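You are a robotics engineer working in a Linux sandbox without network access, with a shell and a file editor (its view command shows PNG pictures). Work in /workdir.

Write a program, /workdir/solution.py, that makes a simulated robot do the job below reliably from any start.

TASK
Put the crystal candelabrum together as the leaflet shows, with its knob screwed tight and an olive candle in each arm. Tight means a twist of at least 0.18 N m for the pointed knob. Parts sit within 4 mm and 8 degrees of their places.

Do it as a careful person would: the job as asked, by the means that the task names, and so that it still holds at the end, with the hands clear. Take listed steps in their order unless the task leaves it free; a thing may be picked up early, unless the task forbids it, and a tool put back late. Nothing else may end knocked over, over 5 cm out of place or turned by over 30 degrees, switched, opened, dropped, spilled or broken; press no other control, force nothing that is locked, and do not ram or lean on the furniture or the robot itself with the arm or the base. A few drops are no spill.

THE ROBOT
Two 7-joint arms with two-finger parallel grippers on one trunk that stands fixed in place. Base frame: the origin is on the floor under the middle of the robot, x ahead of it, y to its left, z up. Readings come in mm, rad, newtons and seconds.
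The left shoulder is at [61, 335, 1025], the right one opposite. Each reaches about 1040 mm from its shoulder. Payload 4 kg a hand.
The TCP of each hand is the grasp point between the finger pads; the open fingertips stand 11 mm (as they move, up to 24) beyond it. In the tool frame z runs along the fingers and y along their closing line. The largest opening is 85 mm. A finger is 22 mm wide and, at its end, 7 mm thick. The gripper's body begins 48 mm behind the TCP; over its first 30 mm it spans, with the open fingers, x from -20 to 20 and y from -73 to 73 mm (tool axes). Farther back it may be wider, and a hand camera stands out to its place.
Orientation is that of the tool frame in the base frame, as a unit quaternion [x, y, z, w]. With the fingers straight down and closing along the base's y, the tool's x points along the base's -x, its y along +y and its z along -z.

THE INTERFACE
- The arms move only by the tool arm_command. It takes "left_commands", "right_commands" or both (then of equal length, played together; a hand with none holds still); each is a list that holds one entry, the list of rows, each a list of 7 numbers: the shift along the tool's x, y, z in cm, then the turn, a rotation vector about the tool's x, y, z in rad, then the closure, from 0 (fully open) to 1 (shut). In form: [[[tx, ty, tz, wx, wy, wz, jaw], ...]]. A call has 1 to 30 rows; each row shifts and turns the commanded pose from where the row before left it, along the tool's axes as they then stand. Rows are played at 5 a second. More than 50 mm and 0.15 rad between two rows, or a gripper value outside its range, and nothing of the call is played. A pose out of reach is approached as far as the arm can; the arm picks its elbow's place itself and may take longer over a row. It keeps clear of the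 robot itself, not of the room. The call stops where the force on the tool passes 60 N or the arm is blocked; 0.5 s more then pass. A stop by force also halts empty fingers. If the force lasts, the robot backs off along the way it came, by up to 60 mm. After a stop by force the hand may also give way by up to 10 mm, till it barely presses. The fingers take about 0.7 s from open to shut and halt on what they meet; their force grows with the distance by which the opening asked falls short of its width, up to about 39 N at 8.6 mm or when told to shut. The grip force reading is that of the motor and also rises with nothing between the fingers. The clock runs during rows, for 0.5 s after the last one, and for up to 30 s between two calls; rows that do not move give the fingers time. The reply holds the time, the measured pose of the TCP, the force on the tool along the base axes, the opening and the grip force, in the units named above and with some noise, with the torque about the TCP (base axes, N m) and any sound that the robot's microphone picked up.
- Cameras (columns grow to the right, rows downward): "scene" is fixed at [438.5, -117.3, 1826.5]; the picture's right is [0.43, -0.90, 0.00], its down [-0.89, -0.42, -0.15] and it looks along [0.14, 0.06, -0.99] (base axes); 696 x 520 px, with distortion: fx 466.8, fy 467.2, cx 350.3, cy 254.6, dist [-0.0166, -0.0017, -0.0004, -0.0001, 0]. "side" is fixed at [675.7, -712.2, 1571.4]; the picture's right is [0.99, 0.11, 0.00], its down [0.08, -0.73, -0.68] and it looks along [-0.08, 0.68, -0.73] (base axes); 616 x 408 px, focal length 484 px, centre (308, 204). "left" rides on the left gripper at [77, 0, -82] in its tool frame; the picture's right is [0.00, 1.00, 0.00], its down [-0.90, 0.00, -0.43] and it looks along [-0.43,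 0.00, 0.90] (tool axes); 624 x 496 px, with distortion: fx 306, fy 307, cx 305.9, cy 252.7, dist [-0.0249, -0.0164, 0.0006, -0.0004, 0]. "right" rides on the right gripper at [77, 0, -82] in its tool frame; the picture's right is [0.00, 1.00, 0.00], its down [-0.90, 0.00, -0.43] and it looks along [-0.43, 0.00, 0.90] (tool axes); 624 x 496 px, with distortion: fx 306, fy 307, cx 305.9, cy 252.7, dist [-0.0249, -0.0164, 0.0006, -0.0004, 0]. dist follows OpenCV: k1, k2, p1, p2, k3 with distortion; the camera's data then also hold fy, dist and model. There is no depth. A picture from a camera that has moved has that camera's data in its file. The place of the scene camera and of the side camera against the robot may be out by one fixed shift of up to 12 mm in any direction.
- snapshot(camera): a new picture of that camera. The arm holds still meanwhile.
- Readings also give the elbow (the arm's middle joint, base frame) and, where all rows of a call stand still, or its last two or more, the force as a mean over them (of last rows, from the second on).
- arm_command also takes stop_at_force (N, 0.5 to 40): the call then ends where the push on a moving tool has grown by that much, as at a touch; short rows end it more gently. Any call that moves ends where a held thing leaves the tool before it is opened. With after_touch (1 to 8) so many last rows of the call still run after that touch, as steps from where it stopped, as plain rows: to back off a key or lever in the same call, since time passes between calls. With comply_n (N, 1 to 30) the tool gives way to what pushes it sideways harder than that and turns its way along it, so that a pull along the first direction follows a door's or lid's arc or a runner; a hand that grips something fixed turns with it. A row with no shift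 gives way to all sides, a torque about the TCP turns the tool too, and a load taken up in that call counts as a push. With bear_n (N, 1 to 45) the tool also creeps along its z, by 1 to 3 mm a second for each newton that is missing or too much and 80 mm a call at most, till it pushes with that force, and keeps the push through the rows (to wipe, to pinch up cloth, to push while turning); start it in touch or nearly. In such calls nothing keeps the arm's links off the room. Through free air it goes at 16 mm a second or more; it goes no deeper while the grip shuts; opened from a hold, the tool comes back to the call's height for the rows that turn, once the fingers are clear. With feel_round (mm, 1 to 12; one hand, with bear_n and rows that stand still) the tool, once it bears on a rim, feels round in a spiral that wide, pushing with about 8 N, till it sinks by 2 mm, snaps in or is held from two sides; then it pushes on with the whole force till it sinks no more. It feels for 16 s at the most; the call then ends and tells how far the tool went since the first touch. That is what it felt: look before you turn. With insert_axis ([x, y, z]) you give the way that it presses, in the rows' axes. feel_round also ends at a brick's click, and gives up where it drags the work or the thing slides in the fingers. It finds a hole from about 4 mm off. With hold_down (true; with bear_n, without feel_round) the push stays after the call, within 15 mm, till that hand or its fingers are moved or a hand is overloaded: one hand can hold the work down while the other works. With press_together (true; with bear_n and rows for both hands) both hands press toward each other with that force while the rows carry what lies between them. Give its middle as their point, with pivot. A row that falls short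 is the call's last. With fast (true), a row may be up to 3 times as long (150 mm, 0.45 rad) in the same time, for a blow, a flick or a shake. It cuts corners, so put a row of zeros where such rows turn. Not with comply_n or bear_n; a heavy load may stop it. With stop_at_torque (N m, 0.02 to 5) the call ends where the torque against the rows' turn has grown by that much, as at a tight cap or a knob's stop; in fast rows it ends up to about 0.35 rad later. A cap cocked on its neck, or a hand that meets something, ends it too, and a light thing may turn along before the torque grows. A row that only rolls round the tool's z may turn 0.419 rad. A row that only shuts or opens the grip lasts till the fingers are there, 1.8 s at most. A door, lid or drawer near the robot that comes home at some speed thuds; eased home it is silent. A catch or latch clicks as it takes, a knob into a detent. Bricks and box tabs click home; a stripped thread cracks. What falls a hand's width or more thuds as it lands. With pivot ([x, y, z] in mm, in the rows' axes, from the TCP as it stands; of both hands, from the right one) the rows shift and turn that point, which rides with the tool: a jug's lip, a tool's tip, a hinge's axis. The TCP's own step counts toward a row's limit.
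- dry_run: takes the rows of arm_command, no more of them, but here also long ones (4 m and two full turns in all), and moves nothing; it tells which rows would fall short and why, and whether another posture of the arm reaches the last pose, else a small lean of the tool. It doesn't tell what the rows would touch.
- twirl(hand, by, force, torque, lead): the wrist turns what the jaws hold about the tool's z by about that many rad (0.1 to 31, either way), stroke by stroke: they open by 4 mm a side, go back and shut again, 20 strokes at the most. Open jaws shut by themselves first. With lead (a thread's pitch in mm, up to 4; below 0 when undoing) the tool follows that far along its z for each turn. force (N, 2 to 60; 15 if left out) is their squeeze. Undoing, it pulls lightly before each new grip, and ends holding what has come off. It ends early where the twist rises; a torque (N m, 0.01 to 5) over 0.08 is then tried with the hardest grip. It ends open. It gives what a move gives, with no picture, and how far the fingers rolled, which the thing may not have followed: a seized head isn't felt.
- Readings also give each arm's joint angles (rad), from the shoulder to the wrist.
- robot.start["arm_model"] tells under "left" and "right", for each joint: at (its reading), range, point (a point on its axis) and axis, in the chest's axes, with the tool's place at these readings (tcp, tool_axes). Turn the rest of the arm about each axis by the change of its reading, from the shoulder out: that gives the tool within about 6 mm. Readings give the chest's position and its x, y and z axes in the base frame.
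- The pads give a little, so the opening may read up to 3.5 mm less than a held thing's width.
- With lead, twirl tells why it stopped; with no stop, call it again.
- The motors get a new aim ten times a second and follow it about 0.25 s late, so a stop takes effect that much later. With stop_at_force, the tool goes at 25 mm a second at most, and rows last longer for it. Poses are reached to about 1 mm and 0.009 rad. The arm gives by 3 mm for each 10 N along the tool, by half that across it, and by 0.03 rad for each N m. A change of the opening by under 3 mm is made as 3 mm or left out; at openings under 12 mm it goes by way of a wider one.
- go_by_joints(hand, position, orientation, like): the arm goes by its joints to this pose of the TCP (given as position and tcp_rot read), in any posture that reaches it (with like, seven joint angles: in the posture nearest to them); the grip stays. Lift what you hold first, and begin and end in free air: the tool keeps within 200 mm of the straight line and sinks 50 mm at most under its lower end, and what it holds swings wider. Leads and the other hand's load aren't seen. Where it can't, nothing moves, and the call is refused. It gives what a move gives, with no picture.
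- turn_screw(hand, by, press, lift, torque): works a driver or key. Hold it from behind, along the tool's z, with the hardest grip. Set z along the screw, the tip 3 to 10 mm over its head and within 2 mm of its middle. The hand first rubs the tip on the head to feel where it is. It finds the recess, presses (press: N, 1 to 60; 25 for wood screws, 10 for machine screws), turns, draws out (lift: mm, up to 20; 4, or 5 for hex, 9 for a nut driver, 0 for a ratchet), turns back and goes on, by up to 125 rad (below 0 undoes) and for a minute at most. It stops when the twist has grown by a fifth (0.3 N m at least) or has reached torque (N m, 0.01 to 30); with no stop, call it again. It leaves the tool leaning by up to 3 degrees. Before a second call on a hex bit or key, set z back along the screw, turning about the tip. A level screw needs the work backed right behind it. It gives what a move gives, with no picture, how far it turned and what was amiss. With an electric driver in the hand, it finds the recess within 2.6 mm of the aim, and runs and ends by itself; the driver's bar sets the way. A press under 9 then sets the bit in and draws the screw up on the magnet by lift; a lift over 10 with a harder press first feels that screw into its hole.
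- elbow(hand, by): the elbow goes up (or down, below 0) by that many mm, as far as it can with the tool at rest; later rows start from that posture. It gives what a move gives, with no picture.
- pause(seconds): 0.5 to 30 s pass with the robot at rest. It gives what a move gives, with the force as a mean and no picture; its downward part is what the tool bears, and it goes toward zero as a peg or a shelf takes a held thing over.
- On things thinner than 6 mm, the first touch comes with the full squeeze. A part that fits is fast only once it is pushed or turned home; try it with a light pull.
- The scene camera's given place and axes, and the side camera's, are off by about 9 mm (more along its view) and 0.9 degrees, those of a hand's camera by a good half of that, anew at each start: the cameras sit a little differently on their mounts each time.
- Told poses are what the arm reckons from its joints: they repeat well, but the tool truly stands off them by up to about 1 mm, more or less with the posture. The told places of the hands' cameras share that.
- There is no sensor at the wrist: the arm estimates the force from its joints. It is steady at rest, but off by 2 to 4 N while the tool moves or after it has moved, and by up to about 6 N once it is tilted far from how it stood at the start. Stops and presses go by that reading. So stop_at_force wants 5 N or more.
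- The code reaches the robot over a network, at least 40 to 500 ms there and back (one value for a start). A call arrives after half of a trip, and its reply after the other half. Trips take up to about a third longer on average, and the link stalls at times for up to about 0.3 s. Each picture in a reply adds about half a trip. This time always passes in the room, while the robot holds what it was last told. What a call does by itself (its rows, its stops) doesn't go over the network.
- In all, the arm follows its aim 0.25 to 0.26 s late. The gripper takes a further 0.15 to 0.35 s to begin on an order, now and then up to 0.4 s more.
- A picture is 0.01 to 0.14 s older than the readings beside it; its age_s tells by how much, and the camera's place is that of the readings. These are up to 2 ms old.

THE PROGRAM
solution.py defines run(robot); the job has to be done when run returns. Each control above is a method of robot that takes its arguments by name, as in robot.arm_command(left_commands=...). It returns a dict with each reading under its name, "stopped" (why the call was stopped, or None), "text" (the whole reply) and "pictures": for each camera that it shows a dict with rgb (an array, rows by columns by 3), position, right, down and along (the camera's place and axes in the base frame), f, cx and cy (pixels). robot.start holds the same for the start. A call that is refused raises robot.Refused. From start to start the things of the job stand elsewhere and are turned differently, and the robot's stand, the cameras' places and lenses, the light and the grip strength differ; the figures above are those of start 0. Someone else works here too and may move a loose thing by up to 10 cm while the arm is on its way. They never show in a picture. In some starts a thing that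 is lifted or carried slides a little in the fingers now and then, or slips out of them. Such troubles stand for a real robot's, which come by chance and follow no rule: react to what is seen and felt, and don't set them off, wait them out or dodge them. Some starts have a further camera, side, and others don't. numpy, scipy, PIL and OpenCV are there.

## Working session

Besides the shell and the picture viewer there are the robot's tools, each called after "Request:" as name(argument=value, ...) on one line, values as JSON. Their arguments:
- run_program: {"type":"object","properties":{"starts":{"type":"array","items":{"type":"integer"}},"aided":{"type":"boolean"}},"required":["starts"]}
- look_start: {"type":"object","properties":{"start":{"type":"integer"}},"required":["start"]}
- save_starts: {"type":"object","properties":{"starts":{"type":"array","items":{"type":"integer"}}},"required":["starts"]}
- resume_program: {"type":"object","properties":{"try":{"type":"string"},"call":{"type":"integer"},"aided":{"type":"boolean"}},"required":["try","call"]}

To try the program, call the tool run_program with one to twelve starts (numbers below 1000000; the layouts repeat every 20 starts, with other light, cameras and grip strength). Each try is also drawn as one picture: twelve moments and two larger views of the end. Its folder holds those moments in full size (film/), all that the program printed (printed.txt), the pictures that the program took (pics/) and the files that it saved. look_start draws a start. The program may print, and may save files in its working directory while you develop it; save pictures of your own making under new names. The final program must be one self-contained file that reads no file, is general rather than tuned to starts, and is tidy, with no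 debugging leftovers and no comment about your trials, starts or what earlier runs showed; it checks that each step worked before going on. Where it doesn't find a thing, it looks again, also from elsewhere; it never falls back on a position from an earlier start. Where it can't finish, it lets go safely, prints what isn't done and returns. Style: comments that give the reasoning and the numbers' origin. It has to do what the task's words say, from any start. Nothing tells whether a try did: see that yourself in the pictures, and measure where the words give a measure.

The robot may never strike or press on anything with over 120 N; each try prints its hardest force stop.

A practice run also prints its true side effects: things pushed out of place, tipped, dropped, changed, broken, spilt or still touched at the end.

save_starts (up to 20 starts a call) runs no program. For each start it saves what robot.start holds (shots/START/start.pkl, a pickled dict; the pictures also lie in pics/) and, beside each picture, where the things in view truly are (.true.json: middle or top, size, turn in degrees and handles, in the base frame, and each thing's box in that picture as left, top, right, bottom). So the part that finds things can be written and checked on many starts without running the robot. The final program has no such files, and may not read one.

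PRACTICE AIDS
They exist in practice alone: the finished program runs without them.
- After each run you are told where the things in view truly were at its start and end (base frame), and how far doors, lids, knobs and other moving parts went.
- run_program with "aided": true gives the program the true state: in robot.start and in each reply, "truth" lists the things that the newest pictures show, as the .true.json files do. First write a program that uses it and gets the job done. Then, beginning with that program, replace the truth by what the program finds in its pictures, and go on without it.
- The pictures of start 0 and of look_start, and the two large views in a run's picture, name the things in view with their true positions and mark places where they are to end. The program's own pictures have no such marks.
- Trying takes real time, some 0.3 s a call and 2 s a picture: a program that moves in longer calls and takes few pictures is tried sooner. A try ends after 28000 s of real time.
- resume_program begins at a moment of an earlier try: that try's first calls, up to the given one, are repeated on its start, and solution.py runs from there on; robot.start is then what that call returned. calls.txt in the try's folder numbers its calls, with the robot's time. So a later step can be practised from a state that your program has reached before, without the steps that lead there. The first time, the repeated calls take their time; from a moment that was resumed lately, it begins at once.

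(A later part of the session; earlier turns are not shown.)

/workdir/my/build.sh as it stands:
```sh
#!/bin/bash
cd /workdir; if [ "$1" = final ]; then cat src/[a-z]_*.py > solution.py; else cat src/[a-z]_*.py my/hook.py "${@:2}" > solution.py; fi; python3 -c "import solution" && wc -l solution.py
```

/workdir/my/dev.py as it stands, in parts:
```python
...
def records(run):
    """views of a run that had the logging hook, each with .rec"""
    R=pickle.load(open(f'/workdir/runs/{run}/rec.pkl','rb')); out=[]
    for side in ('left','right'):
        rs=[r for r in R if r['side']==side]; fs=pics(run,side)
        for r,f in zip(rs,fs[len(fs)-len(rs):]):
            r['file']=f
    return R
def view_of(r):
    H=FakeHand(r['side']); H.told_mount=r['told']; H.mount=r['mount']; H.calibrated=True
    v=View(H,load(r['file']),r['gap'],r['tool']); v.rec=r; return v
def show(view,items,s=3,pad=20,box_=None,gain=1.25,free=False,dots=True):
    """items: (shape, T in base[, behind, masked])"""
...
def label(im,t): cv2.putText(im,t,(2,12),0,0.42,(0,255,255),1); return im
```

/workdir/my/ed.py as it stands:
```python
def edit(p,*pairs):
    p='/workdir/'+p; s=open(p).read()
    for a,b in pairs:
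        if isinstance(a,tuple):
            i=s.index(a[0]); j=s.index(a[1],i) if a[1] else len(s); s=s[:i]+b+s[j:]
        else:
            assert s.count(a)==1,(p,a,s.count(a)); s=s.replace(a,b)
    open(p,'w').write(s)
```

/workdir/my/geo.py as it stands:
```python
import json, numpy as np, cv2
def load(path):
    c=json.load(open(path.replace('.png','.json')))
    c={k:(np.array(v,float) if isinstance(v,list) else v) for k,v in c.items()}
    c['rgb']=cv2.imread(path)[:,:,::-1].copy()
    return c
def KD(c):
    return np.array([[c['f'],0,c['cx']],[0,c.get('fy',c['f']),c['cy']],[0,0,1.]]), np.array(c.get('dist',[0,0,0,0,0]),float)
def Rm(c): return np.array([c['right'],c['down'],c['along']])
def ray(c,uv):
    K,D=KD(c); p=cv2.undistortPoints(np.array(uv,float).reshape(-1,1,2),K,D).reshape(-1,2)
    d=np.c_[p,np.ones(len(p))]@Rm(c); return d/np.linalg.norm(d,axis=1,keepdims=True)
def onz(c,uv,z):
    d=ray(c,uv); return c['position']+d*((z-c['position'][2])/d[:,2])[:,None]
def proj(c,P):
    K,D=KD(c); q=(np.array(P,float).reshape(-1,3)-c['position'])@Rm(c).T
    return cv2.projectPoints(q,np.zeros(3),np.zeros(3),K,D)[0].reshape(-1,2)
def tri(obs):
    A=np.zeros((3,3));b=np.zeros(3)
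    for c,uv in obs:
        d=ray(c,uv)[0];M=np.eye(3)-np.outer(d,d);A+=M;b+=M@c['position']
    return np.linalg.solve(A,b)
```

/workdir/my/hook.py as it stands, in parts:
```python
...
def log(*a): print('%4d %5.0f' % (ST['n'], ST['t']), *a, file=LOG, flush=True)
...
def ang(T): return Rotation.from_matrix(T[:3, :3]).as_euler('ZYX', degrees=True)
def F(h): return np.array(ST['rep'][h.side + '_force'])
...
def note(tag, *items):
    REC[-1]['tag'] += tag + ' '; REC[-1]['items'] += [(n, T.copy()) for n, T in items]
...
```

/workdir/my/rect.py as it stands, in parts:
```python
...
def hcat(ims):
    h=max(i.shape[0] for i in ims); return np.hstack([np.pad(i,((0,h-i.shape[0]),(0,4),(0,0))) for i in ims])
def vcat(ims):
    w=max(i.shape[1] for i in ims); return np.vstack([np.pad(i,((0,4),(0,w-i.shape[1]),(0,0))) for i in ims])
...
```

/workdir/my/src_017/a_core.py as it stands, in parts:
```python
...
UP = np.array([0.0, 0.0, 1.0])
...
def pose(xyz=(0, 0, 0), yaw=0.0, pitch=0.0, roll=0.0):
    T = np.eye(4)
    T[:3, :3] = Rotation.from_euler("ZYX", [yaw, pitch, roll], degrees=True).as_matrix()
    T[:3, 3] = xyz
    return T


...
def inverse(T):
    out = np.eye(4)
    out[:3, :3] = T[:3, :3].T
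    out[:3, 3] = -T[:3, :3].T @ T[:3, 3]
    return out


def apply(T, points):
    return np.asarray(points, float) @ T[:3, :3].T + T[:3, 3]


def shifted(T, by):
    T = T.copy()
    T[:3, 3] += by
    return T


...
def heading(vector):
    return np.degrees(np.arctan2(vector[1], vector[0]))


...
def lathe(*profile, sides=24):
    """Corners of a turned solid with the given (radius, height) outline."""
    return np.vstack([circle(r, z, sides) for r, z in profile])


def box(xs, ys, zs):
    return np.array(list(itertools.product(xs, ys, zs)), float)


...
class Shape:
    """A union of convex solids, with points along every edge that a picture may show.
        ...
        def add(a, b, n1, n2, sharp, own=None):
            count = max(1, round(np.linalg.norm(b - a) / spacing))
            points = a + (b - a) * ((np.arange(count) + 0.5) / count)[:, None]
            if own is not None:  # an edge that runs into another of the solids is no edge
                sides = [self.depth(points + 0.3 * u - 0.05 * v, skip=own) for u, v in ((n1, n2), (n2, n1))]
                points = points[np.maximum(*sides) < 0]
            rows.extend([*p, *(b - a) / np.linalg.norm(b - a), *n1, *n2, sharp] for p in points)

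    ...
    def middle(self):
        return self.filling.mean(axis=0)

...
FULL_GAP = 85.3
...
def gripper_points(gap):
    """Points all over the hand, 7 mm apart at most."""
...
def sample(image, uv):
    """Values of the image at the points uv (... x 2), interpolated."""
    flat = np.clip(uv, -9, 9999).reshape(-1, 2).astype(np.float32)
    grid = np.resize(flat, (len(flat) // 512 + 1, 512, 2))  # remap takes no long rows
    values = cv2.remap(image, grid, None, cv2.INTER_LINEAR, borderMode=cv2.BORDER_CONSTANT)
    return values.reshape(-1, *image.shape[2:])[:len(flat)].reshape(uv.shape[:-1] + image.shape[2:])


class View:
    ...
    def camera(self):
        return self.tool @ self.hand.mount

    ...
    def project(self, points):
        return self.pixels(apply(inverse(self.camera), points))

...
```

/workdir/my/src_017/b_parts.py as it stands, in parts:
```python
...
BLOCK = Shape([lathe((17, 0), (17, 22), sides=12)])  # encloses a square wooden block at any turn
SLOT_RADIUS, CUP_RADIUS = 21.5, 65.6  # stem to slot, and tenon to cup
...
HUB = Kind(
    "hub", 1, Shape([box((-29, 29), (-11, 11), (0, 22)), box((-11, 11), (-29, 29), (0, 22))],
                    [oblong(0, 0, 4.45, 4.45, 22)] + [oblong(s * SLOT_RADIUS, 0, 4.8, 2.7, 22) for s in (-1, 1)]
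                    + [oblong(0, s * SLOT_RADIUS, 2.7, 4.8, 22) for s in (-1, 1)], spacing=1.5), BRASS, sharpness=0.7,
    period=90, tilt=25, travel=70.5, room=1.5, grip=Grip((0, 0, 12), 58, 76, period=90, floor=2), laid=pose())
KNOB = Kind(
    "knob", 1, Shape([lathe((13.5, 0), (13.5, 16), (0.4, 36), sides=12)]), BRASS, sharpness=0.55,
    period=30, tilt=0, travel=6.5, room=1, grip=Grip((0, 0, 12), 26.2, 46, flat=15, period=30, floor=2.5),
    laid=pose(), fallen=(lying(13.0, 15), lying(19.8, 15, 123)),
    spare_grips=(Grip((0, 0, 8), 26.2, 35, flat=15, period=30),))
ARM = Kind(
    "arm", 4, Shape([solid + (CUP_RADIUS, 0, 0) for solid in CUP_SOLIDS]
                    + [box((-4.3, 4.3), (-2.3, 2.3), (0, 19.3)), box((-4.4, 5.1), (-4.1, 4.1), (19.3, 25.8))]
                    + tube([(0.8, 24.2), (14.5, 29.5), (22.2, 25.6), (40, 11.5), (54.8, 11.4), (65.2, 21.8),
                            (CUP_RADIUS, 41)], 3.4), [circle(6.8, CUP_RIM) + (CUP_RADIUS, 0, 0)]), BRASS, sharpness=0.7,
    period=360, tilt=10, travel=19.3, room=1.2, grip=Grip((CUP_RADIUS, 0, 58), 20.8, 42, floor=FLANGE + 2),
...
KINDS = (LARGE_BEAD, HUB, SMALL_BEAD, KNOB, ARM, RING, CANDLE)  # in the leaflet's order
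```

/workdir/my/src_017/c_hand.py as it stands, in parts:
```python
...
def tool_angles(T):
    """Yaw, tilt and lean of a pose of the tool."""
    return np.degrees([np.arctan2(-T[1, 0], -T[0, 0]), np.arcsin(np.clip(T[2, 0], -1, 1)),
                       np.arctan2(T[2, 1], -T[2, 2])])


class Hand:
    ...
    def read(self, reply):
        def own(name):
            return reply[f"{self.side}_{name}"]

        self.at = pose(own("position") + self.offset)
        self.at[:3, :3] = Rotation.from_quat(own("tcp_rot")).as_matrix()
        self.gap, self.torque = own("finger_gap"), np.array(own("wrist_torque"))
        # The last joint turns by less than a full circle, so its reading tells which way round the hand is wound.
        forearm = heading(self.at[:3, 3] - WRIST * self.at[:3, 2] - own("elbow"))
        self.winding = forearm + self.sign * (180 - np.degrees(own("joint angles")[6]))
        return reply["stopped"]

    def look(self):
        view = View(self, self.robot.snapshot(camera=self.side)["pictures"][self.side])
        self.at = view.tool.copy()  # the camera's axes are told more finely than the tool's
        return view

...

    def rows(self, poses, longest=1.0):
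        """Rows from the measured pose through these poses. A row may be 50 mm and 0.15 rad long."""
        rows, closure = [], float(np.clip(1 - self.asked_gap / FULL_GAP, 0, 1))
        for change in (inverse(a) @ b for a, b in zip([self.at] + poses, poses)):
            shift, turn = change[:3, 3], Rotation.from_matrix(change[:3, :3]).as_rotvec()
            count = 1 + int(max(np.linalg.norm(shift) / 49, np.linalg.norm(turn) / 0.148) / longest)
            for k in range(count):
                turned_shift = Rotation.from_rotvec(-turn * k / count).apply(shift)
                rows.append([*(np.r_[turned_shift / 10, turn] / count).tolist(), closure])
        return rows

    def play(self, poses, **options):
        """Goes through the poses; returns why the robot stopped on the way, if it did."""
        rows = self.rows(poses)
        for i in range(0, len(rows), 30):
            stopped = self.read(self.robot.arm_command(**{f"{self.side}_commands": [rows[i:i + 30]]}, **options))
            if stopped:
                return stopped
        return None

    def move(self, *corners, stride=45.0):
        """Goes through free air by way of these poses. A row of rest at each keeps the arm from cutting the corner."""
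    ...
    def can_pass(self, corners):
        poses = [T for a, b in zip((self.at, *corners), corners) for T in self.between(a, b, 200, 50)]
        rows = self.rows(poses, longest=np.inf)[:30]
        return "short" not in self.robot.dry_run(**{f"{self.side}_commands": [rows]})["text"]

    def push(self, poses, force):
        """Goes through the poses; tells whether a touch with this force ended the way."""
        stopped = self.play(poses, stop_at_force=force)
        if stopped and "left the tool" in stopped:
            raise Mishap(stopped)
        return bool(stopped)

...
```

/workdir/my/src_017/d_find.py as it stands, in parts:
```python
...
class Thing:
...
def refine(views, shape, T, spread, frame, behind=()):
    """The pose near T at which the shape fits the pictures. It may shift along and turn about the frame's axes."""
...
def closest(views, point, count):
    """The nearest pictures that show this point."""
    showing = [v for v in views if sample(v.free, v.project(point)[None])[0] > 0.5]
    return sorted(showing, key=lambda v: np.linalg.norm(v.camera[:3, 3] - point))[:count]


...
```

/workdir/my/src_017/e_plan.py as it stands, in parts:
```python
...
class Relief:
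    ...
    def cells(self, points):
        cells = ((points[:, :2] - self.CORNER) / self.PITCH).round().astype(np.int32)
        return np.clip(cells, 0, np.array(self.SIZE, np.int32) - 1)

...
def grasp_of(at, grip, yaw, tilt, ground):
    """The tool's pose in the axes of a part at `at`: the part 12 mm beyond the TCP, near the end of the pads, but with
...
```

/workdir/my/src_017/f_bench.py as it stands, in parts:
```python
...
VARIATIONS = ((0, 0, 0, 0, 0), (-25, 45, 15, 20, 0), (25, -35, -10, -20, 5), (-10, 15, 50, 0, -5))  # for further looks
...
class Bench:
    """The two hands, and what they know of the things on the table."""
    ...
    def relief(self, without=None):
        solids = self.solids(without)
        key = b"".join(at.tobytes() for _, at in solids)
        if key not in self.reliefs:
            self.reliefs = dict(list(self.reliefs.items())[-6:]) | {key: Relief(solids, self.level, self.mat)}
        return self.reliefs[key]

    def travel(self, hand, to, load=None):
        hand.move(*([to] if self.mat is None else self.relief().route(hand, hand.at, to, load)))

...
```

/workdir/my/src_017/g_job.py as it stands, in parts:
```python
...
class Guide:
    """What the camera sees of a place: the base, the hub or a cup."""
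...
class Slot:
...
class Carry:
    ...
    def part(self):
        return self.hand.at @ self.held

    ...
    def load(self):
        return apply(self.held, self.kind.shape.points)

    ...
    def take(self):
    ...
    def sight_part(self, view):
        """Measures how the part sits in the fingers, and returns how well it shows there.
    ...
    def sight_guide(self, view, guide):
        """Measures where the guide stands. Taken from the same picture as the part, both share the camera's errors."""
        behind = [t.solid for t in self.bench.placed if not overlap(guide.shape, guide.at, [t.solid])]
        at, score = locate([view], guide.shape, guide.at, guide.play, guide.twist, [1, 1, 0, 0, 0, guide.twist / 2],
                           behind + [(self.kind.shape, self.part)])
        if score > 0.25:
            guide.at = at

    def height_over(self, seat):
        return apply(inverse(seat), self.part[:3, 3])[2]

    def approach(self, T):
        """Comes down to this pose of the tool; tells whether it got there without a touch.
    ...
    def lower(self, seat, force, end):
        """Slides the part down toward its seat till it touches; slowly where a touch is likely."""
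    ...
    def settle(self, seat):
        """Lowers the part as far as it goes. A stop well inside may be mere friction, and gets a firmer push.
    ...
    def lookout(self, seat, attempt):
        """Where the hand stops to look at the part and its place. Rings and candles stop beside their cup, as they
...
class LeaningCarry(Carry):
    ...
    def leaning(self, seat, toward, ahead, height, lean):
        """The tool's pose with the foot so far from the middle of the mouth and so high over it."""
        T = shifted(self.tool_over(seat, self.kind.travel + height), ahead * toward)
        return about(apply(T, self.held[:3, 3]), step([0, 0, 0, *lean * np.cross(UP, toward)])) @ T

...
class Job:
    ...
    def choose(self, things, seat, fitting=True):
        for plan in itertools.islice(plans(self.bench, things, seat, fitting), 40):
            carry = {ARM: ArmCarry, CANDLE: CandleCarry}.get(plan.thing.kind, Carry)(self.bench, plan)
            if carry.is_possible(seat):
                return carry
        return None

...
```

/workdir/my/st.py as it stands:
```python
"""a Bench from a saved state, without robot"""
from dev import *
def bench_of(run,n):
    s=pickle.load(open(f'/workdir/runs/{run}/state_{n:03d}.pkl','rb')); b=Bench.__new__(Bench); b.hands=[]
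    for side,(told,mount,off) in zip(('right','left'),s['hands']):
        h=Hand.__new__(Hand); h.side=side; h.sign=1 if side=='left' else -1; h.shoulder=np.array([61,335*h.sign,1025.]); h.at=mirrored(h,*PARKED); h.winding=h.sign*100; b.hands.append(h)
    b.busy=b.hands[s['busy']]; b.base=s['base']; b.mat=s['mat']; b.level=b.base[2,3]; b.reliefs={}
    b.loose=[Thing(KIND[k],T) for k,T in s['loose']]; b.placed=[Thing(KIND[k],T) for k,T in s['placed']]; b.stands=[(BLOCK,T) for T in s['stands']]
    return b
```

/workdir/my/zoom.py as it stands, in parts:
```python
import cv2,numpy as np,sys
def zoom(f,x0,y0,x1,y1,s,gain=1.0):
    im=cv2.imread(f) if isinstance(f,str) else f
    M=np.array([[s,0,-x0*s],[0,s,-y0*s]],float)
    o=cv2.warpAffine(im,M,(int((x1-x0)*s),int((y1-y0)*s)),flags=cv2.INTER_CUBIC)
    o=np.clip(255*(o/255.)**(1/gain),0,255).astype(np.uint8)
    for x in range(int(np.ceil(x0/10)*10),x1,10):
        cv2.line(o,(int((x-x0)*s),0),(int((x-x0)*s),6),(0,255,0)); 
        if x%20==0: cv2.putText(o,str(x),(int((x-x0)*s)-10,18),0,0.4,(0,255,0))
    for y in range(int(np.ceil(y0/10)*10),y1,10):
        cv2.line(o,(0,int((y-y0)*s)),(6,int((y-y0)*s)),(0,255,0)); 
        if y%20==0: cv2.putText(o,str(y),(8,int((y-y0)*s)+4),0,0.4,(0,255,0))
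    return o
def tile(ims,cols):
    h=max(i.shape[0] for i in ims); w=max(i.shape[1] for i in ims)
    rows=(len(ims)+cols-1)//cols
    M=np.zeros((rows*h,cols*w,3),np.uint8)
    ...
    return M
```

```bash
cd /workdir; cat my/mock.py
```

```text
"""Kinematic stand-in for the robot, only for finding coding errors. usage: mock.py [seed] [drop:<kind>...]"""
import sys,os; D='/tmp/mock'+(sys.argv[1] if len(sys.argv)>1 else '0'); os.makedirs(D,exist_ok=True); os.chdir(D)
exec(compile(open('/workdir/solution.py').read(),'solution.py','exec'))
rng=np.random.default_rng(int(sys.argv[1]) if len(sys.argv)>1 else 0); DROP=[a[5:].replace('_',' ') for a in sys.argv if a.startswith('drop:')]
Z=745; a_=np.radians(25.35); TOLD=np.eye(4); TOLD[:3,:3]=np.array([[0,1,0],[-np.cos(a_),0,-np.sin(a_)],[-np.sin(a_),0,np.cos(a_)]]).T; TOLD[:3,3]=[77,0,-82]
BT=pose((605,-10,Z),-90)
W=[[k,pose((x,y,Z),-90)@k.laid] for k,ps in ((LARGE_BEAD,[(670,125)]),(HUB,[(575,125)]),(SMALL_BEAD,[(660,-135)]),(KNOB,[(575,-135)]),(ARM,[(x,304.5) for x in (565,627,689,751)]),(RING,[(x,y) for x in (710,792) for y in (-220,-315)]),(CANDLE,[(x,y) for x in (560,625) for y in (-230,-310)])) for x,y in ps]
FIX=[(box((-12.5,12.5),(-12.5,12.5),(0,22))+(*T[:2,3],Z),(170,130,90)) for k,T in W if k.stand]+[(lathe((9,0),(9,4))+T[:3,3],(170,130,90)) for k,T in W if k is RING]
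FIX+=[(apply(BT,s),(180,178,172) if i==0 else (170,110,40)) for i,s in enumerate(BASE.solids)]
@cache
def tris(key):
    h=ConvexHull(np.frombuffer(key).reshape(-1,3)); return h.simplices,h.equations[:,:3]
class R:
    class Refused(Exception): pass
    def __init__(s):
        s.T={'left':tool_pose((440,134,1042),0),'right':tool_pose((432,-156,1068),0)}; s.yaw={'left':0.,'right':0.}; s.gap={'left':85.3,'right':85.3}; s.held={}; s.d={'left':0,'right':0}; s.inside=False; s.t=0; s.turned=0
        s.m={k:TOLD@step(rng.normal(size=6)*[3,3,5,.4,.4,.4]) for k in s.T}; s.start=s.rep(); s.start['pictures']={k:s.pic(k) for k in s.T}
    def rep(s,stopped=None):
        d={'stopped':stopped,'text':'time','time':s.t,'chest position':[0,0,1025]}
        for k,T in s.T.items():
            sg=1 if k=='left' else -1; el=np.array([61,335*sg,1400.]); az=heading(T[:3,3]-WRIST*T[:3,2]-el); j=180-sg*(s.yaw[k]-az)
            if abs(j)>178: print('!!! j7',k,j)
            d.update({k+'_position':T[:3,3].round(1).tolist(),k+'_tcp_rot':Rotation.from_matrix(T[:3,:3]).as_quat().round(3).tolist(),k+'_finger_gap':round(s.gap[k],1),k+'_wrist_torque':[0,0,0],k+'_force':[0,0,0],k+'_gripper_force':0,k+'_elbow':el,k+'_joint angles':[0]*6+[np.radians(j)]})
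        return d
    def pic(s,k):
        C=s.T[k]@s.m[k]; Ci=inverse(C); im=np.full((496,624,3),(190,175,150),np.uint8)
        def px(P): q=apply(Ci,P); return (np.clip(q[:,:2]/np.maximum(q[:,2:],1)*306+(306,252),-2000,2000)*16).round().astype(np.int32)
        for x in np.linspace(519,870,5)[:-1]:
            for y in np.linspace(-371,352,9)[:-1]: cv2.fillConvexPoly(im,px(oblong(x+44,y+45,45,46,Z)),(55,62,80),8,4)
        P=[(S,c,False,[]) for S,c in FIX]+[(apply(s.T[k],S),(35,35,35),False,[]) for S in finger_solids(s.gap[k])]
        for kind,T in W:
            for i,S in enumerate(kind.shape.solids):
                L=[apply(T,circle(6.7,71)+(65.6,0,0))] if kind is ARM and i==0 else [apply(T,oblong(0,0,4.45,4.45,22))] if kind is HUB else []
                P.append((apply(T,S),(105,108,50) if kind is CANDLE else (170,110,40),kind.colour==GLASS,L if T[2,2]>.8 else []))
        for S,c,glass,L in sorted(P,key=lambda p:-np.linalg.norm(p[0].mean(0)-C[:3,3])-(1000 if p[0][:,2].max()<Z+19 else 500 if len(p[0])==144 else -40 if p[1]==(105,108,50) else 0)):
            if glass: continue
            t,n=tris(S.tobytes()); uv=px(S)
            for tt,nn in zip(t,n):
                if nn@(C[:3,3]-S[tt[0]])>0: cv2.fillConvexPoly(im,uv[tt],tuple(float(v) for v in np.array(c)*(.75+.25*nn[2]+.1*nn[0])),8,4)
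            for l in L: cv2.fillConvexPoly(im,px(l),(60,30,10),8,4)
        for kind,T in W:
            if kind.colour==GLASS:
                p,t=kind.shape.edges(inverse(T)[:3]@C[:,3]); S=apply(T,kind.shape.corners); o=im.copy(); cv2.fillConvexPoly(o,cv2.convexHull(px(S)),(110,120,140),8,4); [cv2.fillConvexPoly(o,px(S)[tt],tuple(float(v) for v in np.array((110,120,140))*(1+.5*np.sin(40*nn.sum()))),8,4) for tt,nn in zip(*tris(S.tobytes())) if nn@(C[:3,3]-S[tt[0]])>0]; [cv2.polylines(o,[px(S)[tt]],True,(20,25,40),1,8,4) for tt in tris(S.tobytes())[0][::3] if kind is not RING]; im=cv2.addWeighted(im,.7,o,.3,0)
        g=s.gap[k]/2; tip=fingertip(s.gap[k])
        for sg in (-1,1): cv2.fillConvexPoly(im,px(apply(s.T[k],[[11,sg*(g+a),tip-b] for a,b in ((1.65,3.9),(6.85,3.9),(6.85,38.5),(1.65,38.5))])),(120,120,120),8,4)
        im=np.clip(cv2.GaussianBlur(im,(0,0),.6)+rng.normal(size=im.shape)*1.5,0,255).astype(np.uint8); Ct=s.T[k]@TOLD
        cv2.imwrite('pic_%03d_%s.png'%(ST['n']+1,k),im[...,::-1])
        return dict(rgb=im,position=Ct[:3,3],right=Ct[:3,0],down=Ct[:3,1],along=Ct[:3,2],f=306,cx=306,cy=252)
    def snapshot(s,camera): s.t+=.3; return {'pictures':{camera:s.pic(camera)},'time':s.t,'text':''}
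    def dry_run(s,**kw):
        (key,rows),=kw.items(); k=key.split('_')[0]; T=s.T[k]; assert len(rows[0])<=30
        for r in rows[0]:
            T=T@step([*np.array(r[:3])*10,*np.degrees(r[3:6])])
            if np.linalg.norm(T[:3,3]-WRIST*T[:3,2]-(61,335*(1 if k=='left' else -1),1025))>735: return {'text':'would fall short','stopped':None}
        return {'text':'every row is in reach','stopped':None}
    def floor(s,kind,T):
        if T[2,2]<-.8: T=T@pose((0,0,kind.shape.corners[:,2].max()),roll=180)
        if T[2,2]<.95: return Z-apply(T,kind.shape.corners)[:,2].min()
        seats=[BT@pose((0,0,{LARGE_BEAD:36,HUB:88,SMALL_BEAD:110,KNOB:152}[kind]))] if kind.count==1 else [BT@pose(yaw=y)@pose((21.5,0,90.7)) for y in range(0,360,90)] if kind is ARM else [A@pose((65.6,0,46 if kind is RING else 49)) for k,A in W if k is ARM]
        for S in seats:
            o=apply(inverse(S),T[:3,3]); e=np.hypot(*o[:2])
            if e<12: s.inside=o[2]<kind.travel and (s.inside or e<1.2); return (0 if s.inside else kind.travel)-o[2]
        return Z-T[2,3]
    def arm_command(s,stop_at_force=None,feel_round=None,bear_n=None,insert_axis=None,**kw):
        (key,rows),=kw.items(); k=key.split('_')[0]; assert 0<len(rows[0])<=30; s.t+=.8; d0=s.d[k]
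        for r in rows[0]:
            assert np.linalg.norm(r[:3])<=5 and np.linalg.norm(r[3:6])<=.15 and 0<=r[6]<=1,r
            s.T[k]=shifted(s.T[k],-s.d[k]*UP); s.d[k]=0; y0=tool_angles(s.T[k])[0]; s.T[k]=s.T[k]@step([*np.array(r[:3])*10,*np.degrees(r[3:6])]); s.yaw[k]+=wrap(tool_angles(s.T[k])[0]-y0); s.t+=.2; want=85.3*(1-r[6]); T=s.T[k]
            if np.linalg.norm(T[:3,3]-WRIST*T[:3,2]-(61,335*(1 if k=='left' else -1),1025))>733: print('!!! reach',T[:3,3])
            if k in s.held:
                w,G=s.held[k]; w[1]=T@G
                if want>s.gap[k]:
                    del s.held[k]; s.gap[k]=want
                    if w[0] is ARM and w[1][2,2]>.8: w[1]=w[1]@pose(pitch=2)
                    continue
                if w[0].name in DROP and apply(w[1],w[0].shape.corners)[:,2].min()>Z+70:
                    DROP.remove(w[0].name); kind=w[0]; del s.held[k]; s.gap[k]=0
                    for _ in range(999):
                        A=pose((*np.clip(w[1][:2,3]+rng.normal(size=2)*60,(560,-330),(830,310)),Z),rng.uniform(0,360))@kind.rest(rng.integers(1,len(kind.fallen)+1) if kind.fallen else 0); P=apply(A,kind.shape.points)
                        if all(np.linalg.norm(P[:,None,:2]-(S.min(0)+S.max(0))[:2]/2,axis=2).min()>np.ptp(S[:,:2],axis=0).max()*.7+3 for S in [f[0] for f in FIX]+[apply(x[1],x[0].shape.corners) for x in W if x is not w and x[1][2,3]<Z+20]): break
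                    w[1]=A; print('DROPPED',kind.name,apply(A,kind.shape.middle),heading(A[:,2])); return s.rep('the held thing left the tool')
                d=s.floor(*w)
                if d>0:
                    s.T[k]=shifted(T,d*UP); w[1]=s.T[k]@G; s.d[k]=d
                    if stop_at_force and 1.2*(d-d0)>stop_at_force: s.d[k]=0; return s.rep('touch')
            elif want<s.gap[k]:
                s.gap[k]=want
                for w,g in [(w,g) for w in W for g in (w[0].grip,*w[0].spare_grips)]:
                    o=apply(inverse(T)@w[1],g.point)
                    if want<g.width and abs(o[0])<16 and abs(o[1])<8 and 0<o[2]<32 and g.endwise==(abs(T[:3,1]@w[1][:3,2])>.7): w[1]=shifted(w[1],-o[1]*T[:3,1]); s.held[k]=(w,inverse(T)@w[1]); s.gap[k]=g.width; break
            else: s.gap[k]=want
            P=apply(T,gripper_points(round(s.gap[k])))
            for shape,A in [(BASE,BT)]+[(x[0].shape,x[1]) for x in W if x is not s.held.get(k,[0])[0]]:
                if P[:,2].min()<Z+270 and np.linalg.norm(A[:2,3]-T[:2,3])<230:
                    Q=P[(P[:,2]<apply(A,shape.corners)[:,2].max())&(np.linalg.norm(P[:,:2]-A[:2,3],axis=1)<135)]
                    if len(Q) and shape.depth(apply(inverse(A),Q)).max()>1.5: print('!!! collision at',T[:3,3],'with',A[:3,3])
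        return s.rep()
    def twirl(s,hand,**kw):
        s.t+=60; s.turned+=1; d=-2*UP*(s.turned<4); s.T[hand]=shifted(s.T[hand],d); s.held.pop(hand,None); s.gap[hand]=34; W[3][1]=shifted(W[3][1],d)
        return s.rep('the twist at the wrist rose to the torque asked for' if s.turned>2 else None)|{'fingers rolled':15. if s.turned<4 else 0.}
run(R())
```

```bash
cd /workdir; cat > my/t40.py <<'EOF'
from st import *
b=bench_of('017_start45',89)
k=[t for t in b.loose if t.kind is KNOB][0]
k.at=pose((622,-200,b.level),-24)
rel=b.relief(k); g=KNOB.grip
for grip in (KNOB.grip,)+KNOB.spare_grips:
  for yaw in np.arange(0,360,30):
    row=[]
    for tilt in range(-50,55,10):
        T=k.at@grasp_of(k.at,grip,yaw,tilt,b.level)
        P=apply(T,np.vstack([gripper_points(grip.opening),gripper_points(grip.width)]))
        d=rel.widened[2][tuple(rel.cells(P).T)]-P[:,2]; i=d.argmax()
        row.append('%4.0f%s'%(d.max(),str(apply(inverse(T),P[i]).round().astype(int).tolist()).replace(' ','')) if abs(tilt) in (20,30) else '%4.0f'%d.max())
    print('%5.0f'%tool_angles(T)[0],*row)
EOF
python3 my/t40.py
```

```text
   81  101   96   92[14,-15,-15]   85[14,-14,-18]   61   53   17   14[9,-13,24]   10[9,-13,24]   10    8
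  111  103   96   92[14,15,-15]   87[14,14,-16]   65   53   37   14[9,13,24]   10[9,13,24]   10    8
  141  112  109  107[11,23,5]  105[11,23,5]  101   90  120  116[11,21,24]  113[9,21,24]  111  108
  171  124  123  128[11,31,22]  127[11,30,22]  127  127  125  123[2,30,22]  121[2,31,22]  122  124
 -159  122  122  121[-2,31,22]  123[-2,30,22]  125  127  127  127[-11,30,22]  128[-11,30,22]  123  122
 -129  108  111  113[-9,21,24]  116[-11,21,24]  120   90   99  104[-11,21,3]  105[-11,21,3]  108  111
  -99   92   53   10[-9,13,24]   14[-9,13,24]   17   53   61   85[-14,14,-18]   92[-14,15,-15]   96  101
  -69   93   56   10[-9,-13,24]   14[-9,-13,24]   37   53   65   87[-14,-14,-16]   92[-14,-15,-15]   96  103
  -39  108  111  113[-9,-21,24]  116[-11,-21,24]  120   90  101  105[-11,-23,5]  107[-11,-23,5]  109  112
   -9  124  122  121[-2,-31,22]  123[-2,-30,22]  125  127  127  127[-11,-30,22]  128[-11,-31,22]  123  124
   21  122  123  128[11,-30,22]  127[11,-30,22]  127  127  125  123[2,-30,22]  121[2,-30,22]  122  122
   51  113  108  105[11,-21,3]  104[11,-21,3]   99   90  120  116[11,-21,24]  113[9,-21,24]  111  108
   81  102   97   93[14,-15,-15]   86[14,-14,-18]   62   54   18   15[9,-13,24]   11[9,-13,24]   11    9
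  111  104   97   93[14,15,-15]   88[14,14,-16]   66   54   33   15[9,13,24]   11[9,13,24]   11    9
  141  112  111  109[11,25,6]  108[11,25,6]  103   91  121  117[11,21,24]  114[9,21,24]  112  111
  171  120  124  124[11,25,23]  125[11,21,24]  125  125  122  121[-2,25,23]  120[-2,21,24]  120  124
 -159  124  123  121[6,25,23]  121[2,25,23]  122  125  125  125[-11,21,24]  124[-11,25,23]  124  123
 -129  109  112  114[-9,21,24]  117[-11,21,24]  121   91  100  105[-11,21,3]  106[-11,21,3]  109  112
  -99   93   54   11[-9,13,24]   15[-9,13,24]   18   54   62   86[-14,14,-18]   93[-14,15,-15]   97  102
  -69   94   57   11[-9,-13,24]   15[-9,-13,24]   33   54   66   88[-14,-14,-16]   93[-14,-15,-15]   97  104
  -39  111  112  114[-9,-21,24]  117[-11,-21,24]  121   91  103  108[-11,-25,6]  109[-11,-25,6]  111  112
   -9  124  120  120[2,-21,24]  121[2,-25,23]  122  125  125  125[-11,-21,24]  124[-11,-25,23]  124  120
   21  123  124  124[11,-25,23]  125[11,-21,24]  125  125  122  121[-2,-25,23]  121[-6,-25,23]  123  124
   51  114  109  106[11,-21,3]  105[11,-21,3]  100   91  121  117[11,-21,24]  114[9,-21,24]  112  109
```

```bash
cd /workdir
cat > my/t41.py <<'EOF'
from dev import *
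R=[r for r in records('017_start46') if r['tag']=='survey' and r['n']>330]; V=[view_of(r) for r in R]; L=744.2
ims=[]
for name,xy,S in (('large',(669.5,124.5),Shape([lathe((3.5,0),(3.5,12))])),('hub',(574.5,124.5),Shape([lathe((3.5,0),(3.5,12))])),('small',(659.5,-135.5),Shape([lathe((3.5,0),(3.5,12))])),('knob',(574.5,-135.5),Shape([lathe((3.5,0),(3.5,12))])),('armblock',(626.5,304),Shape([box((-12.5,12.5),(-12.5,12.5),(0,22))])),('candle',(624.5,-230.5),Shape([box((-12.5,12.5),(-12.5,12.5),(0,22))]))):
    T=pose((*xy,L)); col=[]
    vs=sorted([v for v in V if sample(v.free,v.project(T[:3,3])[None])[0]>.5],key=lambda v:np.linalg.norm(v.camera[:3,3]-T[:3,3]))[:3]
    for v in vs:
        c=v.project(T[:3,3]+8*UP); b=(c[0]-26,c[1]-26,c[0]+26,c[1]+26); col.append(label(show(v,[(S,T)],s=5,box_=b,gain=1.4),name))
    ims.append(vcat(col))
cv2.imwrite('/tmp/v.png',hcat(ims))
EOF
python3 my/t41.py
```

```text
(no output)
```

View /tmp/v.png

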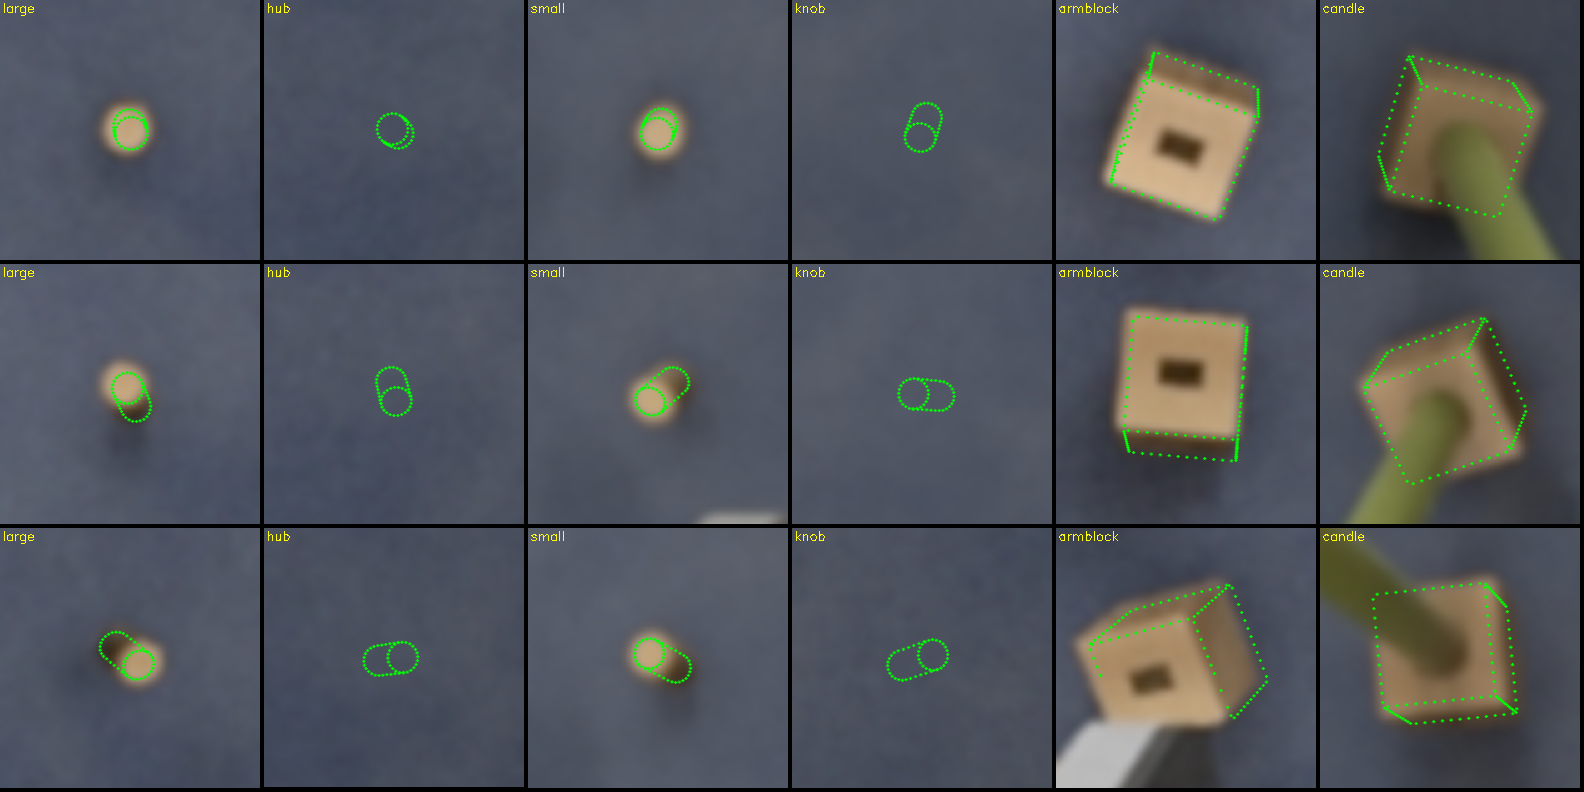

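```bash
cd /workdir; cat > my/t42.py <<'EOF'
from dev import *
R=[r for r in records('017_start46') if r['tag']=='survey' and 249<r['n']<=275]; V=[view_of(r) for r in R]; L=744.2
T=[T for k,T in R[0]['items'] if k=='arm' and T[2,2]<.8][0]; m=apply(T,ARM.shape.middle); ims=[]
for v in closest(V,m,4):
    c=v.project(m+(5,15,0)); b=(c[0]-70,c[1]-70,c[0]+70,c[1]+70); ims.append(vcat([show(v,[],s=3,box_=b,gain=1.4),show(v,[(ARM.shape,T)],s=3,box_=b,gain=1.4)]))
cv2.imwrite('/tmp/v.png',hcat(ims)); print(T)
EOF
python3 my/t42.py
```

```text
[[ -0.34   0.25  -0.91 788.41]
 [ -0.92  -0.27   0.27 292.78]
 [ -0.17   0.93   0.32 754.65]
 [  0.     0.     0.     1.  ]]
```

View /tmp/v.png

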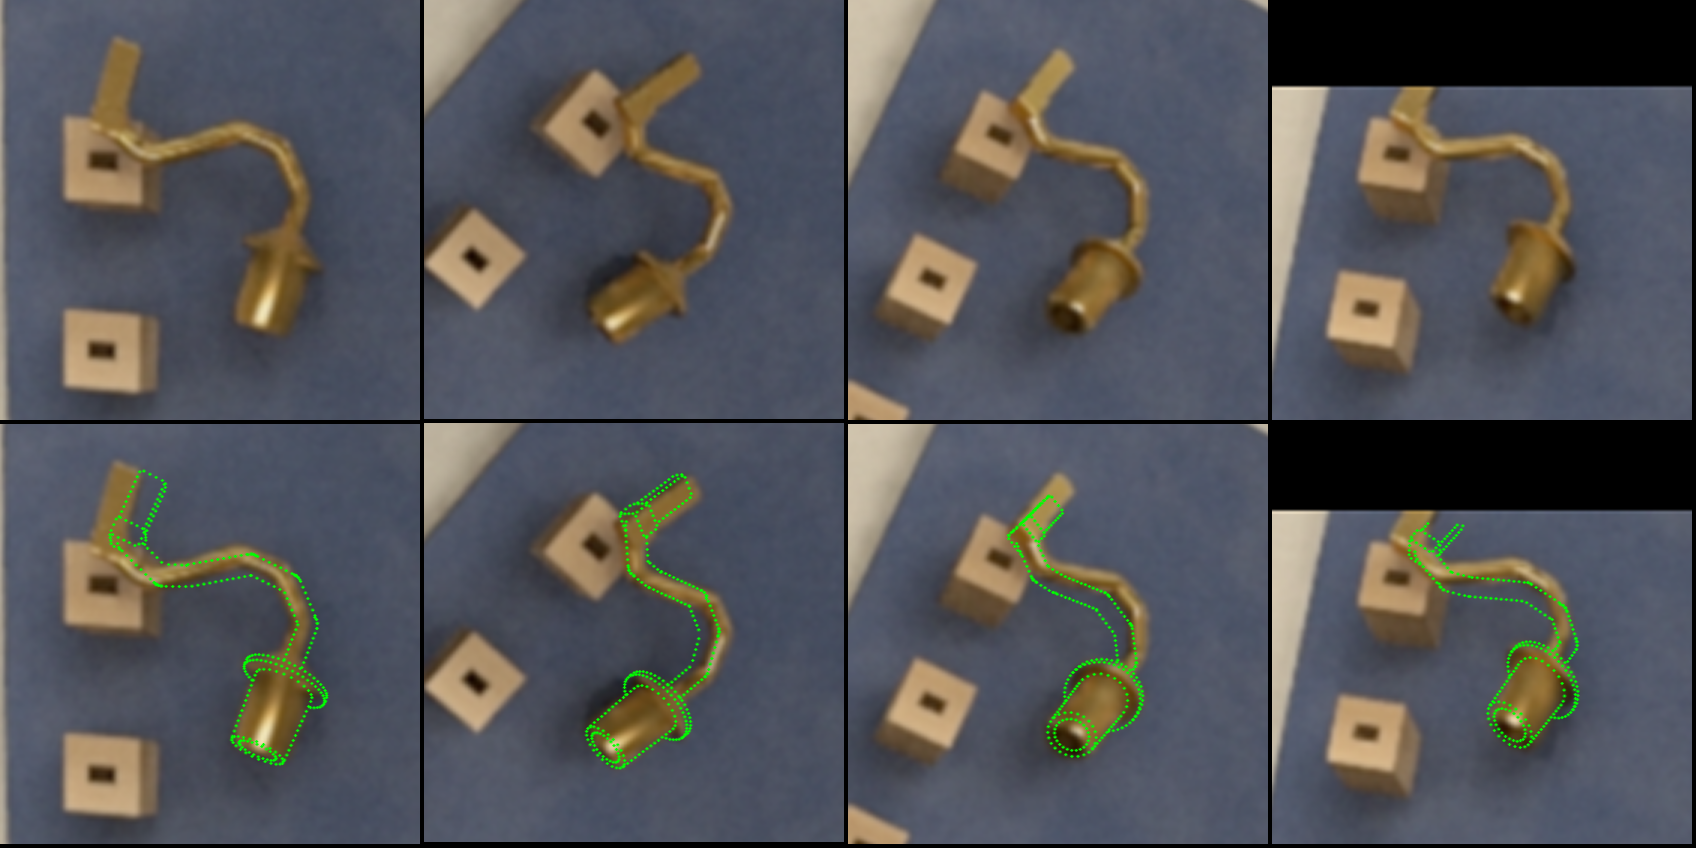

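```bash
cd /workdir; ls runs/017_start46/*.pkl; sed -n '105,113p' runs/017_start46/calls.txt | cut -c1-200; python3 - <<'EOF'
import pickle
C=pickle.load(open('/workdir/runs/017_start46/replies.pkl','rb'))
for c in C[104:112]: print(c[0],c[1],c[3].get('time'))
print([k for k in C[108][3]])
print(C[196][3]['text'])
EOF
```

```text
runs/017_start46/rec.pkl
runs/017_start46/replies.pkl
runs/017_start46/state_030.pkl
runs/017_start46/state_051.pkl
runs/017_start46/state_068.pkl
runs/017_start46/state_086.pkl
runs/017_start46/state_110.pkl
runs/017_start46/state_134.pkl
runs/017_start46/state_159.pkl
runs/017_start46/state_181.pkl
105 445.8 s twirl
106 457.8 s twirl
107 459.0 s arm_command
108 459.7 s arm_command
109 461.3 s arm_command
110 461.4 s snapshot
111 461.7 s dry_run
112 464.7 s arm_command
113 464.8 s snapshot
105 twirl 445.8
106 twirl 457.8
107 arm_command 459.0
108 arm_command 459.7
109 arm_command 461.3
110 snapshot None
111 dry_run None
112 arm_command 464.7
['stopped', 'text', 'time', 'left_position', 'left_tcp_rot', 'left_force', 'left_mean force', 'left_wrist_torque', 'left_finger_gap', 'left_gripper_force', 'left_joint angles', 'left_elbow', 'right_position', 'right_tcp_rot', 'right_force', 'right_mean force', 'right_wrist_torque', 'right_finger_gap', 'right_gripper_force', 'right_joint angles', 'right_elbow', "right joints allow a turn about the tool's z of", 'chest position', 'chest axes']
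time: 599.4
left_position: [513.6, -1.0, 921.9]
left_tcp_rot: [-0.698, 0.7, -0.127, -0.077]
left_force: [-0.9, -0.5, 0.7]
left_wrist_torque: [0.09, -0.04, 0.08]
left_finger_gap: 20.8
left_gripper_force: 27.8
left_joint angles: [0.375, 0.583, -0.213, 1.538, -0.127, 0.826, 1.11]
left_elbow: [276.1, 251.0, 1377.1]
right_position: [400.5, -398.7, 1059.7]
right_tcp_rot: [0.764, 0.64, 0.068, -0.056]
right_force: [-0.6, -0.9, 0.0]
right_wrist_torque: [0.16, -0.28, 0.03]
right_finger_gap: 42.0
right_gripper_force: 0.0
right_joint angles: [-0.703, 0.133, -0.396, 1.7, -0.127, 1.342, 1.733]
right_elbow: [97.0, -368.9, 1442.2]
left joints allow a turn about the tool's z of: [2.793, -4.887]
chest position: [-0.0, -0.0, 1024.9]
chest axes: [[1.0, 0.0, 0.0], [0.0, 1.0, 0.0], [0.0, 0.0, 1.0]]
stopped in row 6 (left hand): the force on the tool changed by as much as was asked; the commanded pose now lies on the row's line, as far along as the tool got
```

```bash
cd /workdir/my; python3 - <<'EOF'
from ed import edit
edit('src/c_hand.py',
('''    def rows(self, poses, longest=1.0):
        """Rows from the measured pose through these poses. A row may be 50 mm and 0.15 rad long."""
        rows, closure = [], float(np.clip(1 - self.asked_gap / FULL_GAP, 0, 1))
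        for change in (inverse(a) @ b for a, b in zip([self.at] + poses, poses)):''',
'''    def rows(self, poses, longest=1.0):
        """Rows from the first of these poses through the others. A row may be 50 mm and 0.15 rad long."""
        rows, closure = [], float(np.clip(1 - self.asked_gap / FULL_GAP, 0, 1))
        for change in (inverse(a) @ b for a, b in zip(poses, poses[1:])):'''),
('''    def play(self, poses, **options):
        """Goes through the poses; returns why the robot stopped on the way, if it did."""
        rows = self.rows(poses)
''','''    def play(self, poses, start=None, **options):
        """Goes through the poses; returns why the robot stopped on the way, if it did.

        Rows count from the robot's last aim. Reckoning them from the pose as read makes up for any lag; but while the
        hand presses on something, that would double the force, and the last aim has to be given as `start`."""
        rows = self.rows([self.at if start is None else start] + poses)
'''),
('''rows = self.rows(poses, longest=np.inf)[:30]''','''rows = self.rows([self.at] + poses, longest=np.inf)[:30]'''),
('''    def push(self, poses, force):''','''    def push(self, poses, force, start=None):'''),
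('''self.play(poses, stop_at_force=force)''','''self.play(poses, start, stop_at_force=force)'''),
('''        self.gap, self.torque = own("finger_gap"), np.array(own("wrist_torque"))''','''        self.gap = own("finger_gap")'''))
EOF
cat > /workdir/my/rig.py <<'EOF'


# ---- resume rig
def load_job(robot, run, n):
    s = pickle.load(open(f'/workdir/runs/{run}/state_{n:03d}.pkl', 'rb')); K = {k.name: k for k in KINDS}
    rep = robot.pause(seconds=0.5); j = Job.__new__(Job); j.robot = robot; j.carry = None
    b = j.bench = Bench.__new__(Bench); b.hands = []
    for side, (told, mount, off) in zip(('right', 'left'), s['hands']):
        h = Hand.__new__(Hand); h.robot, h.side, h.sign = robot, side, 1 if side == 'left' else -1
        h.shoulder = np.add(rep['chest position'], (61, 335 * h.sign, 0)); h.offset = off; h.read(rep); h.asked_gap = h.gap
        h.mount, h.told_mount, h.calibrated = mount, told, True; b.hands.append(h)
    b.busy = b.hands[s['busy']]; b.base = s['base']; b.mat = s['mat']; b.level = b.base[2, 3]; b.reliefs = {}; b.views = []; b.variations = itertools.cycle(VARIATIONS)
    b.loose = [Thing(K[k], T) for k, T in s['loose']]; b.placed = [Thing(K[k], T) for k, T in s['placed']]; b.stands = [(BLOCK, T) for T in s['stands']]
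    return j
def hub_slots(j):
    hub = Guide(HUB.shape, [t for t in j.bench.placed if t.kind is HUB][0].at, play=1.5, twist=4)
    S = [Slot(ARM, hub, pose(yaw=yaw) @ pose((SLOT_RADIUS, 0, 22 - ARM.travel))) for yaw in (0, 90, 180, 270)]
    return {round(heading(s.seat[:, 0]) / 90) % 4 * 90: s for s in S}
def TQ(h): return np.array(ST['rep'][h.side + '_wrist_torque'])
def peek(c, seat, tag):
    """log the twist that a picture shows, without keeping it"""
    at, held = c.hand.at.copy(), c.held.copy(); f = F(c.hand) @ seat[:3, :3]; tq = TQ(c.hand) @ seat[:3, :3]; p0 = apply(inverse(seat), c.part[:3, 3])
    v = c.hand.look(); T0 = c.part
    T = refine([v], ARM.shape, T0, [0.3, 0.3, 0.3, 2, 2, 2], pose(apply(T0, c.grip.point)) @ pose(yaw=heading(seat[:, 0])), [t.solid for t in c.bench.placed if t.kind is not HUB])
    note(tag, ('arm', T)); log('    ', tag, p0, 'F', f, 'T', (tq * 100).round(), 'gap', c.hand.gap, 'seen foot', (T - T0)[:3, 3] @ seat[:3, :3], 'ypr', ang(inverse(T0) @ T))
    c.held = held
EOF
cat > /workdir/my/exp1.py <<'EOF'
def staged(c, seat, side, path, depth, pics):
    hand, mouth, lean = c.hand, ARM.travel, c.LEAN
    toward = seat[:3, :3] @ (0.6, 0.8 * side, 0)
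    def P(x, y, h, l): return c.leaning(seat @ pose((x, y * side, 0)), toward, 0, h, l)
    def foot(): return apply(inverse(seat), c.part[:3, 3])
    def rep(tag):
        if pics: peek(c, seat, tag)
        else: log('    ', tag, foot(), 'F', F(hand) @ seat[:3, :3], 'gap', hand.gap)
    c.approach(P(*path[0], 3, lean)); rep('above')
    c.lower(seat, 5, end=mouth - 10); touch = c.height_over(seat) - mouth; rep('touch')
    aim = P(*path[0], touch, lean); dropped = touch < -4
    for x, y in path[1:]:
        if dropped: break
        T = P(x, y, touch - depth, lean); hand.push([T, T], 8, aim); aim = T; rep('sweep %.1f %.1f' % (x, y))
        dropped = c.height_over(seat) - mouth < touch - depth + 1.0
    if dropped:
        x, y = foot()[:2] * (1, side)
        hand.push([P(x - 0.4 * (1 - s), y - 0.4 * (1 - s), touch - depth - 2 * (1 - s), lean * s) for s in (0.8, 0.6, 0.4, 0.2, 0, 0)], 6, aim); rep('straight')
        c.settle(seat); rep('end')
    return dropped and c.height_over(seat) < 3
def trial(c, slot, off, *a):
    hand = c.hand; v = hand.look(); c.clearest = max(c.clearest, c.sight_part(v)); c.sight_guide(v, slot.guide)
    seat = slot.seat @ pose((*off, 0)); log('TRIAL', off, a, 'twist', ang(c.plan.grasp @ c.held))
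    ok = staged(c, seat, *a); log('RESULT', ok)
    hand.move(shifted(hand.at, (ARM.travel + 8 - c.height_over(slot.seat)) * UP), c.lookout(slot.seat, 0), stride=10)
def _run(robot):
    j = load_job(robot, '017_start46', 110); slot = hub_slots(j)[180]
    c = j.choose([t for t in j.bench.loose if t.kind is ARM and t.middle[0] > 720], slot.seat); c.take()
    j.bench.travel(c.hand, c.lookout(slot.seat, 0), c.load)
    path = [(-1.3, -1.8), (-0.4, -0.6), (0.6, 0.6), (1.6, 1.6), (2.6, 2.4), (3.6, 3.0)]
    for off in ((0, 0), (-1, 0), (0, 1), (0, -1), (1, 0), (-1, 1)):
        trial(c, slot, off, -1, path, 2.5, True)
EOF
cd /workdir; my/build.sh dev my/rig.py my/exp1.py
```

```text
1703 solution.py
```

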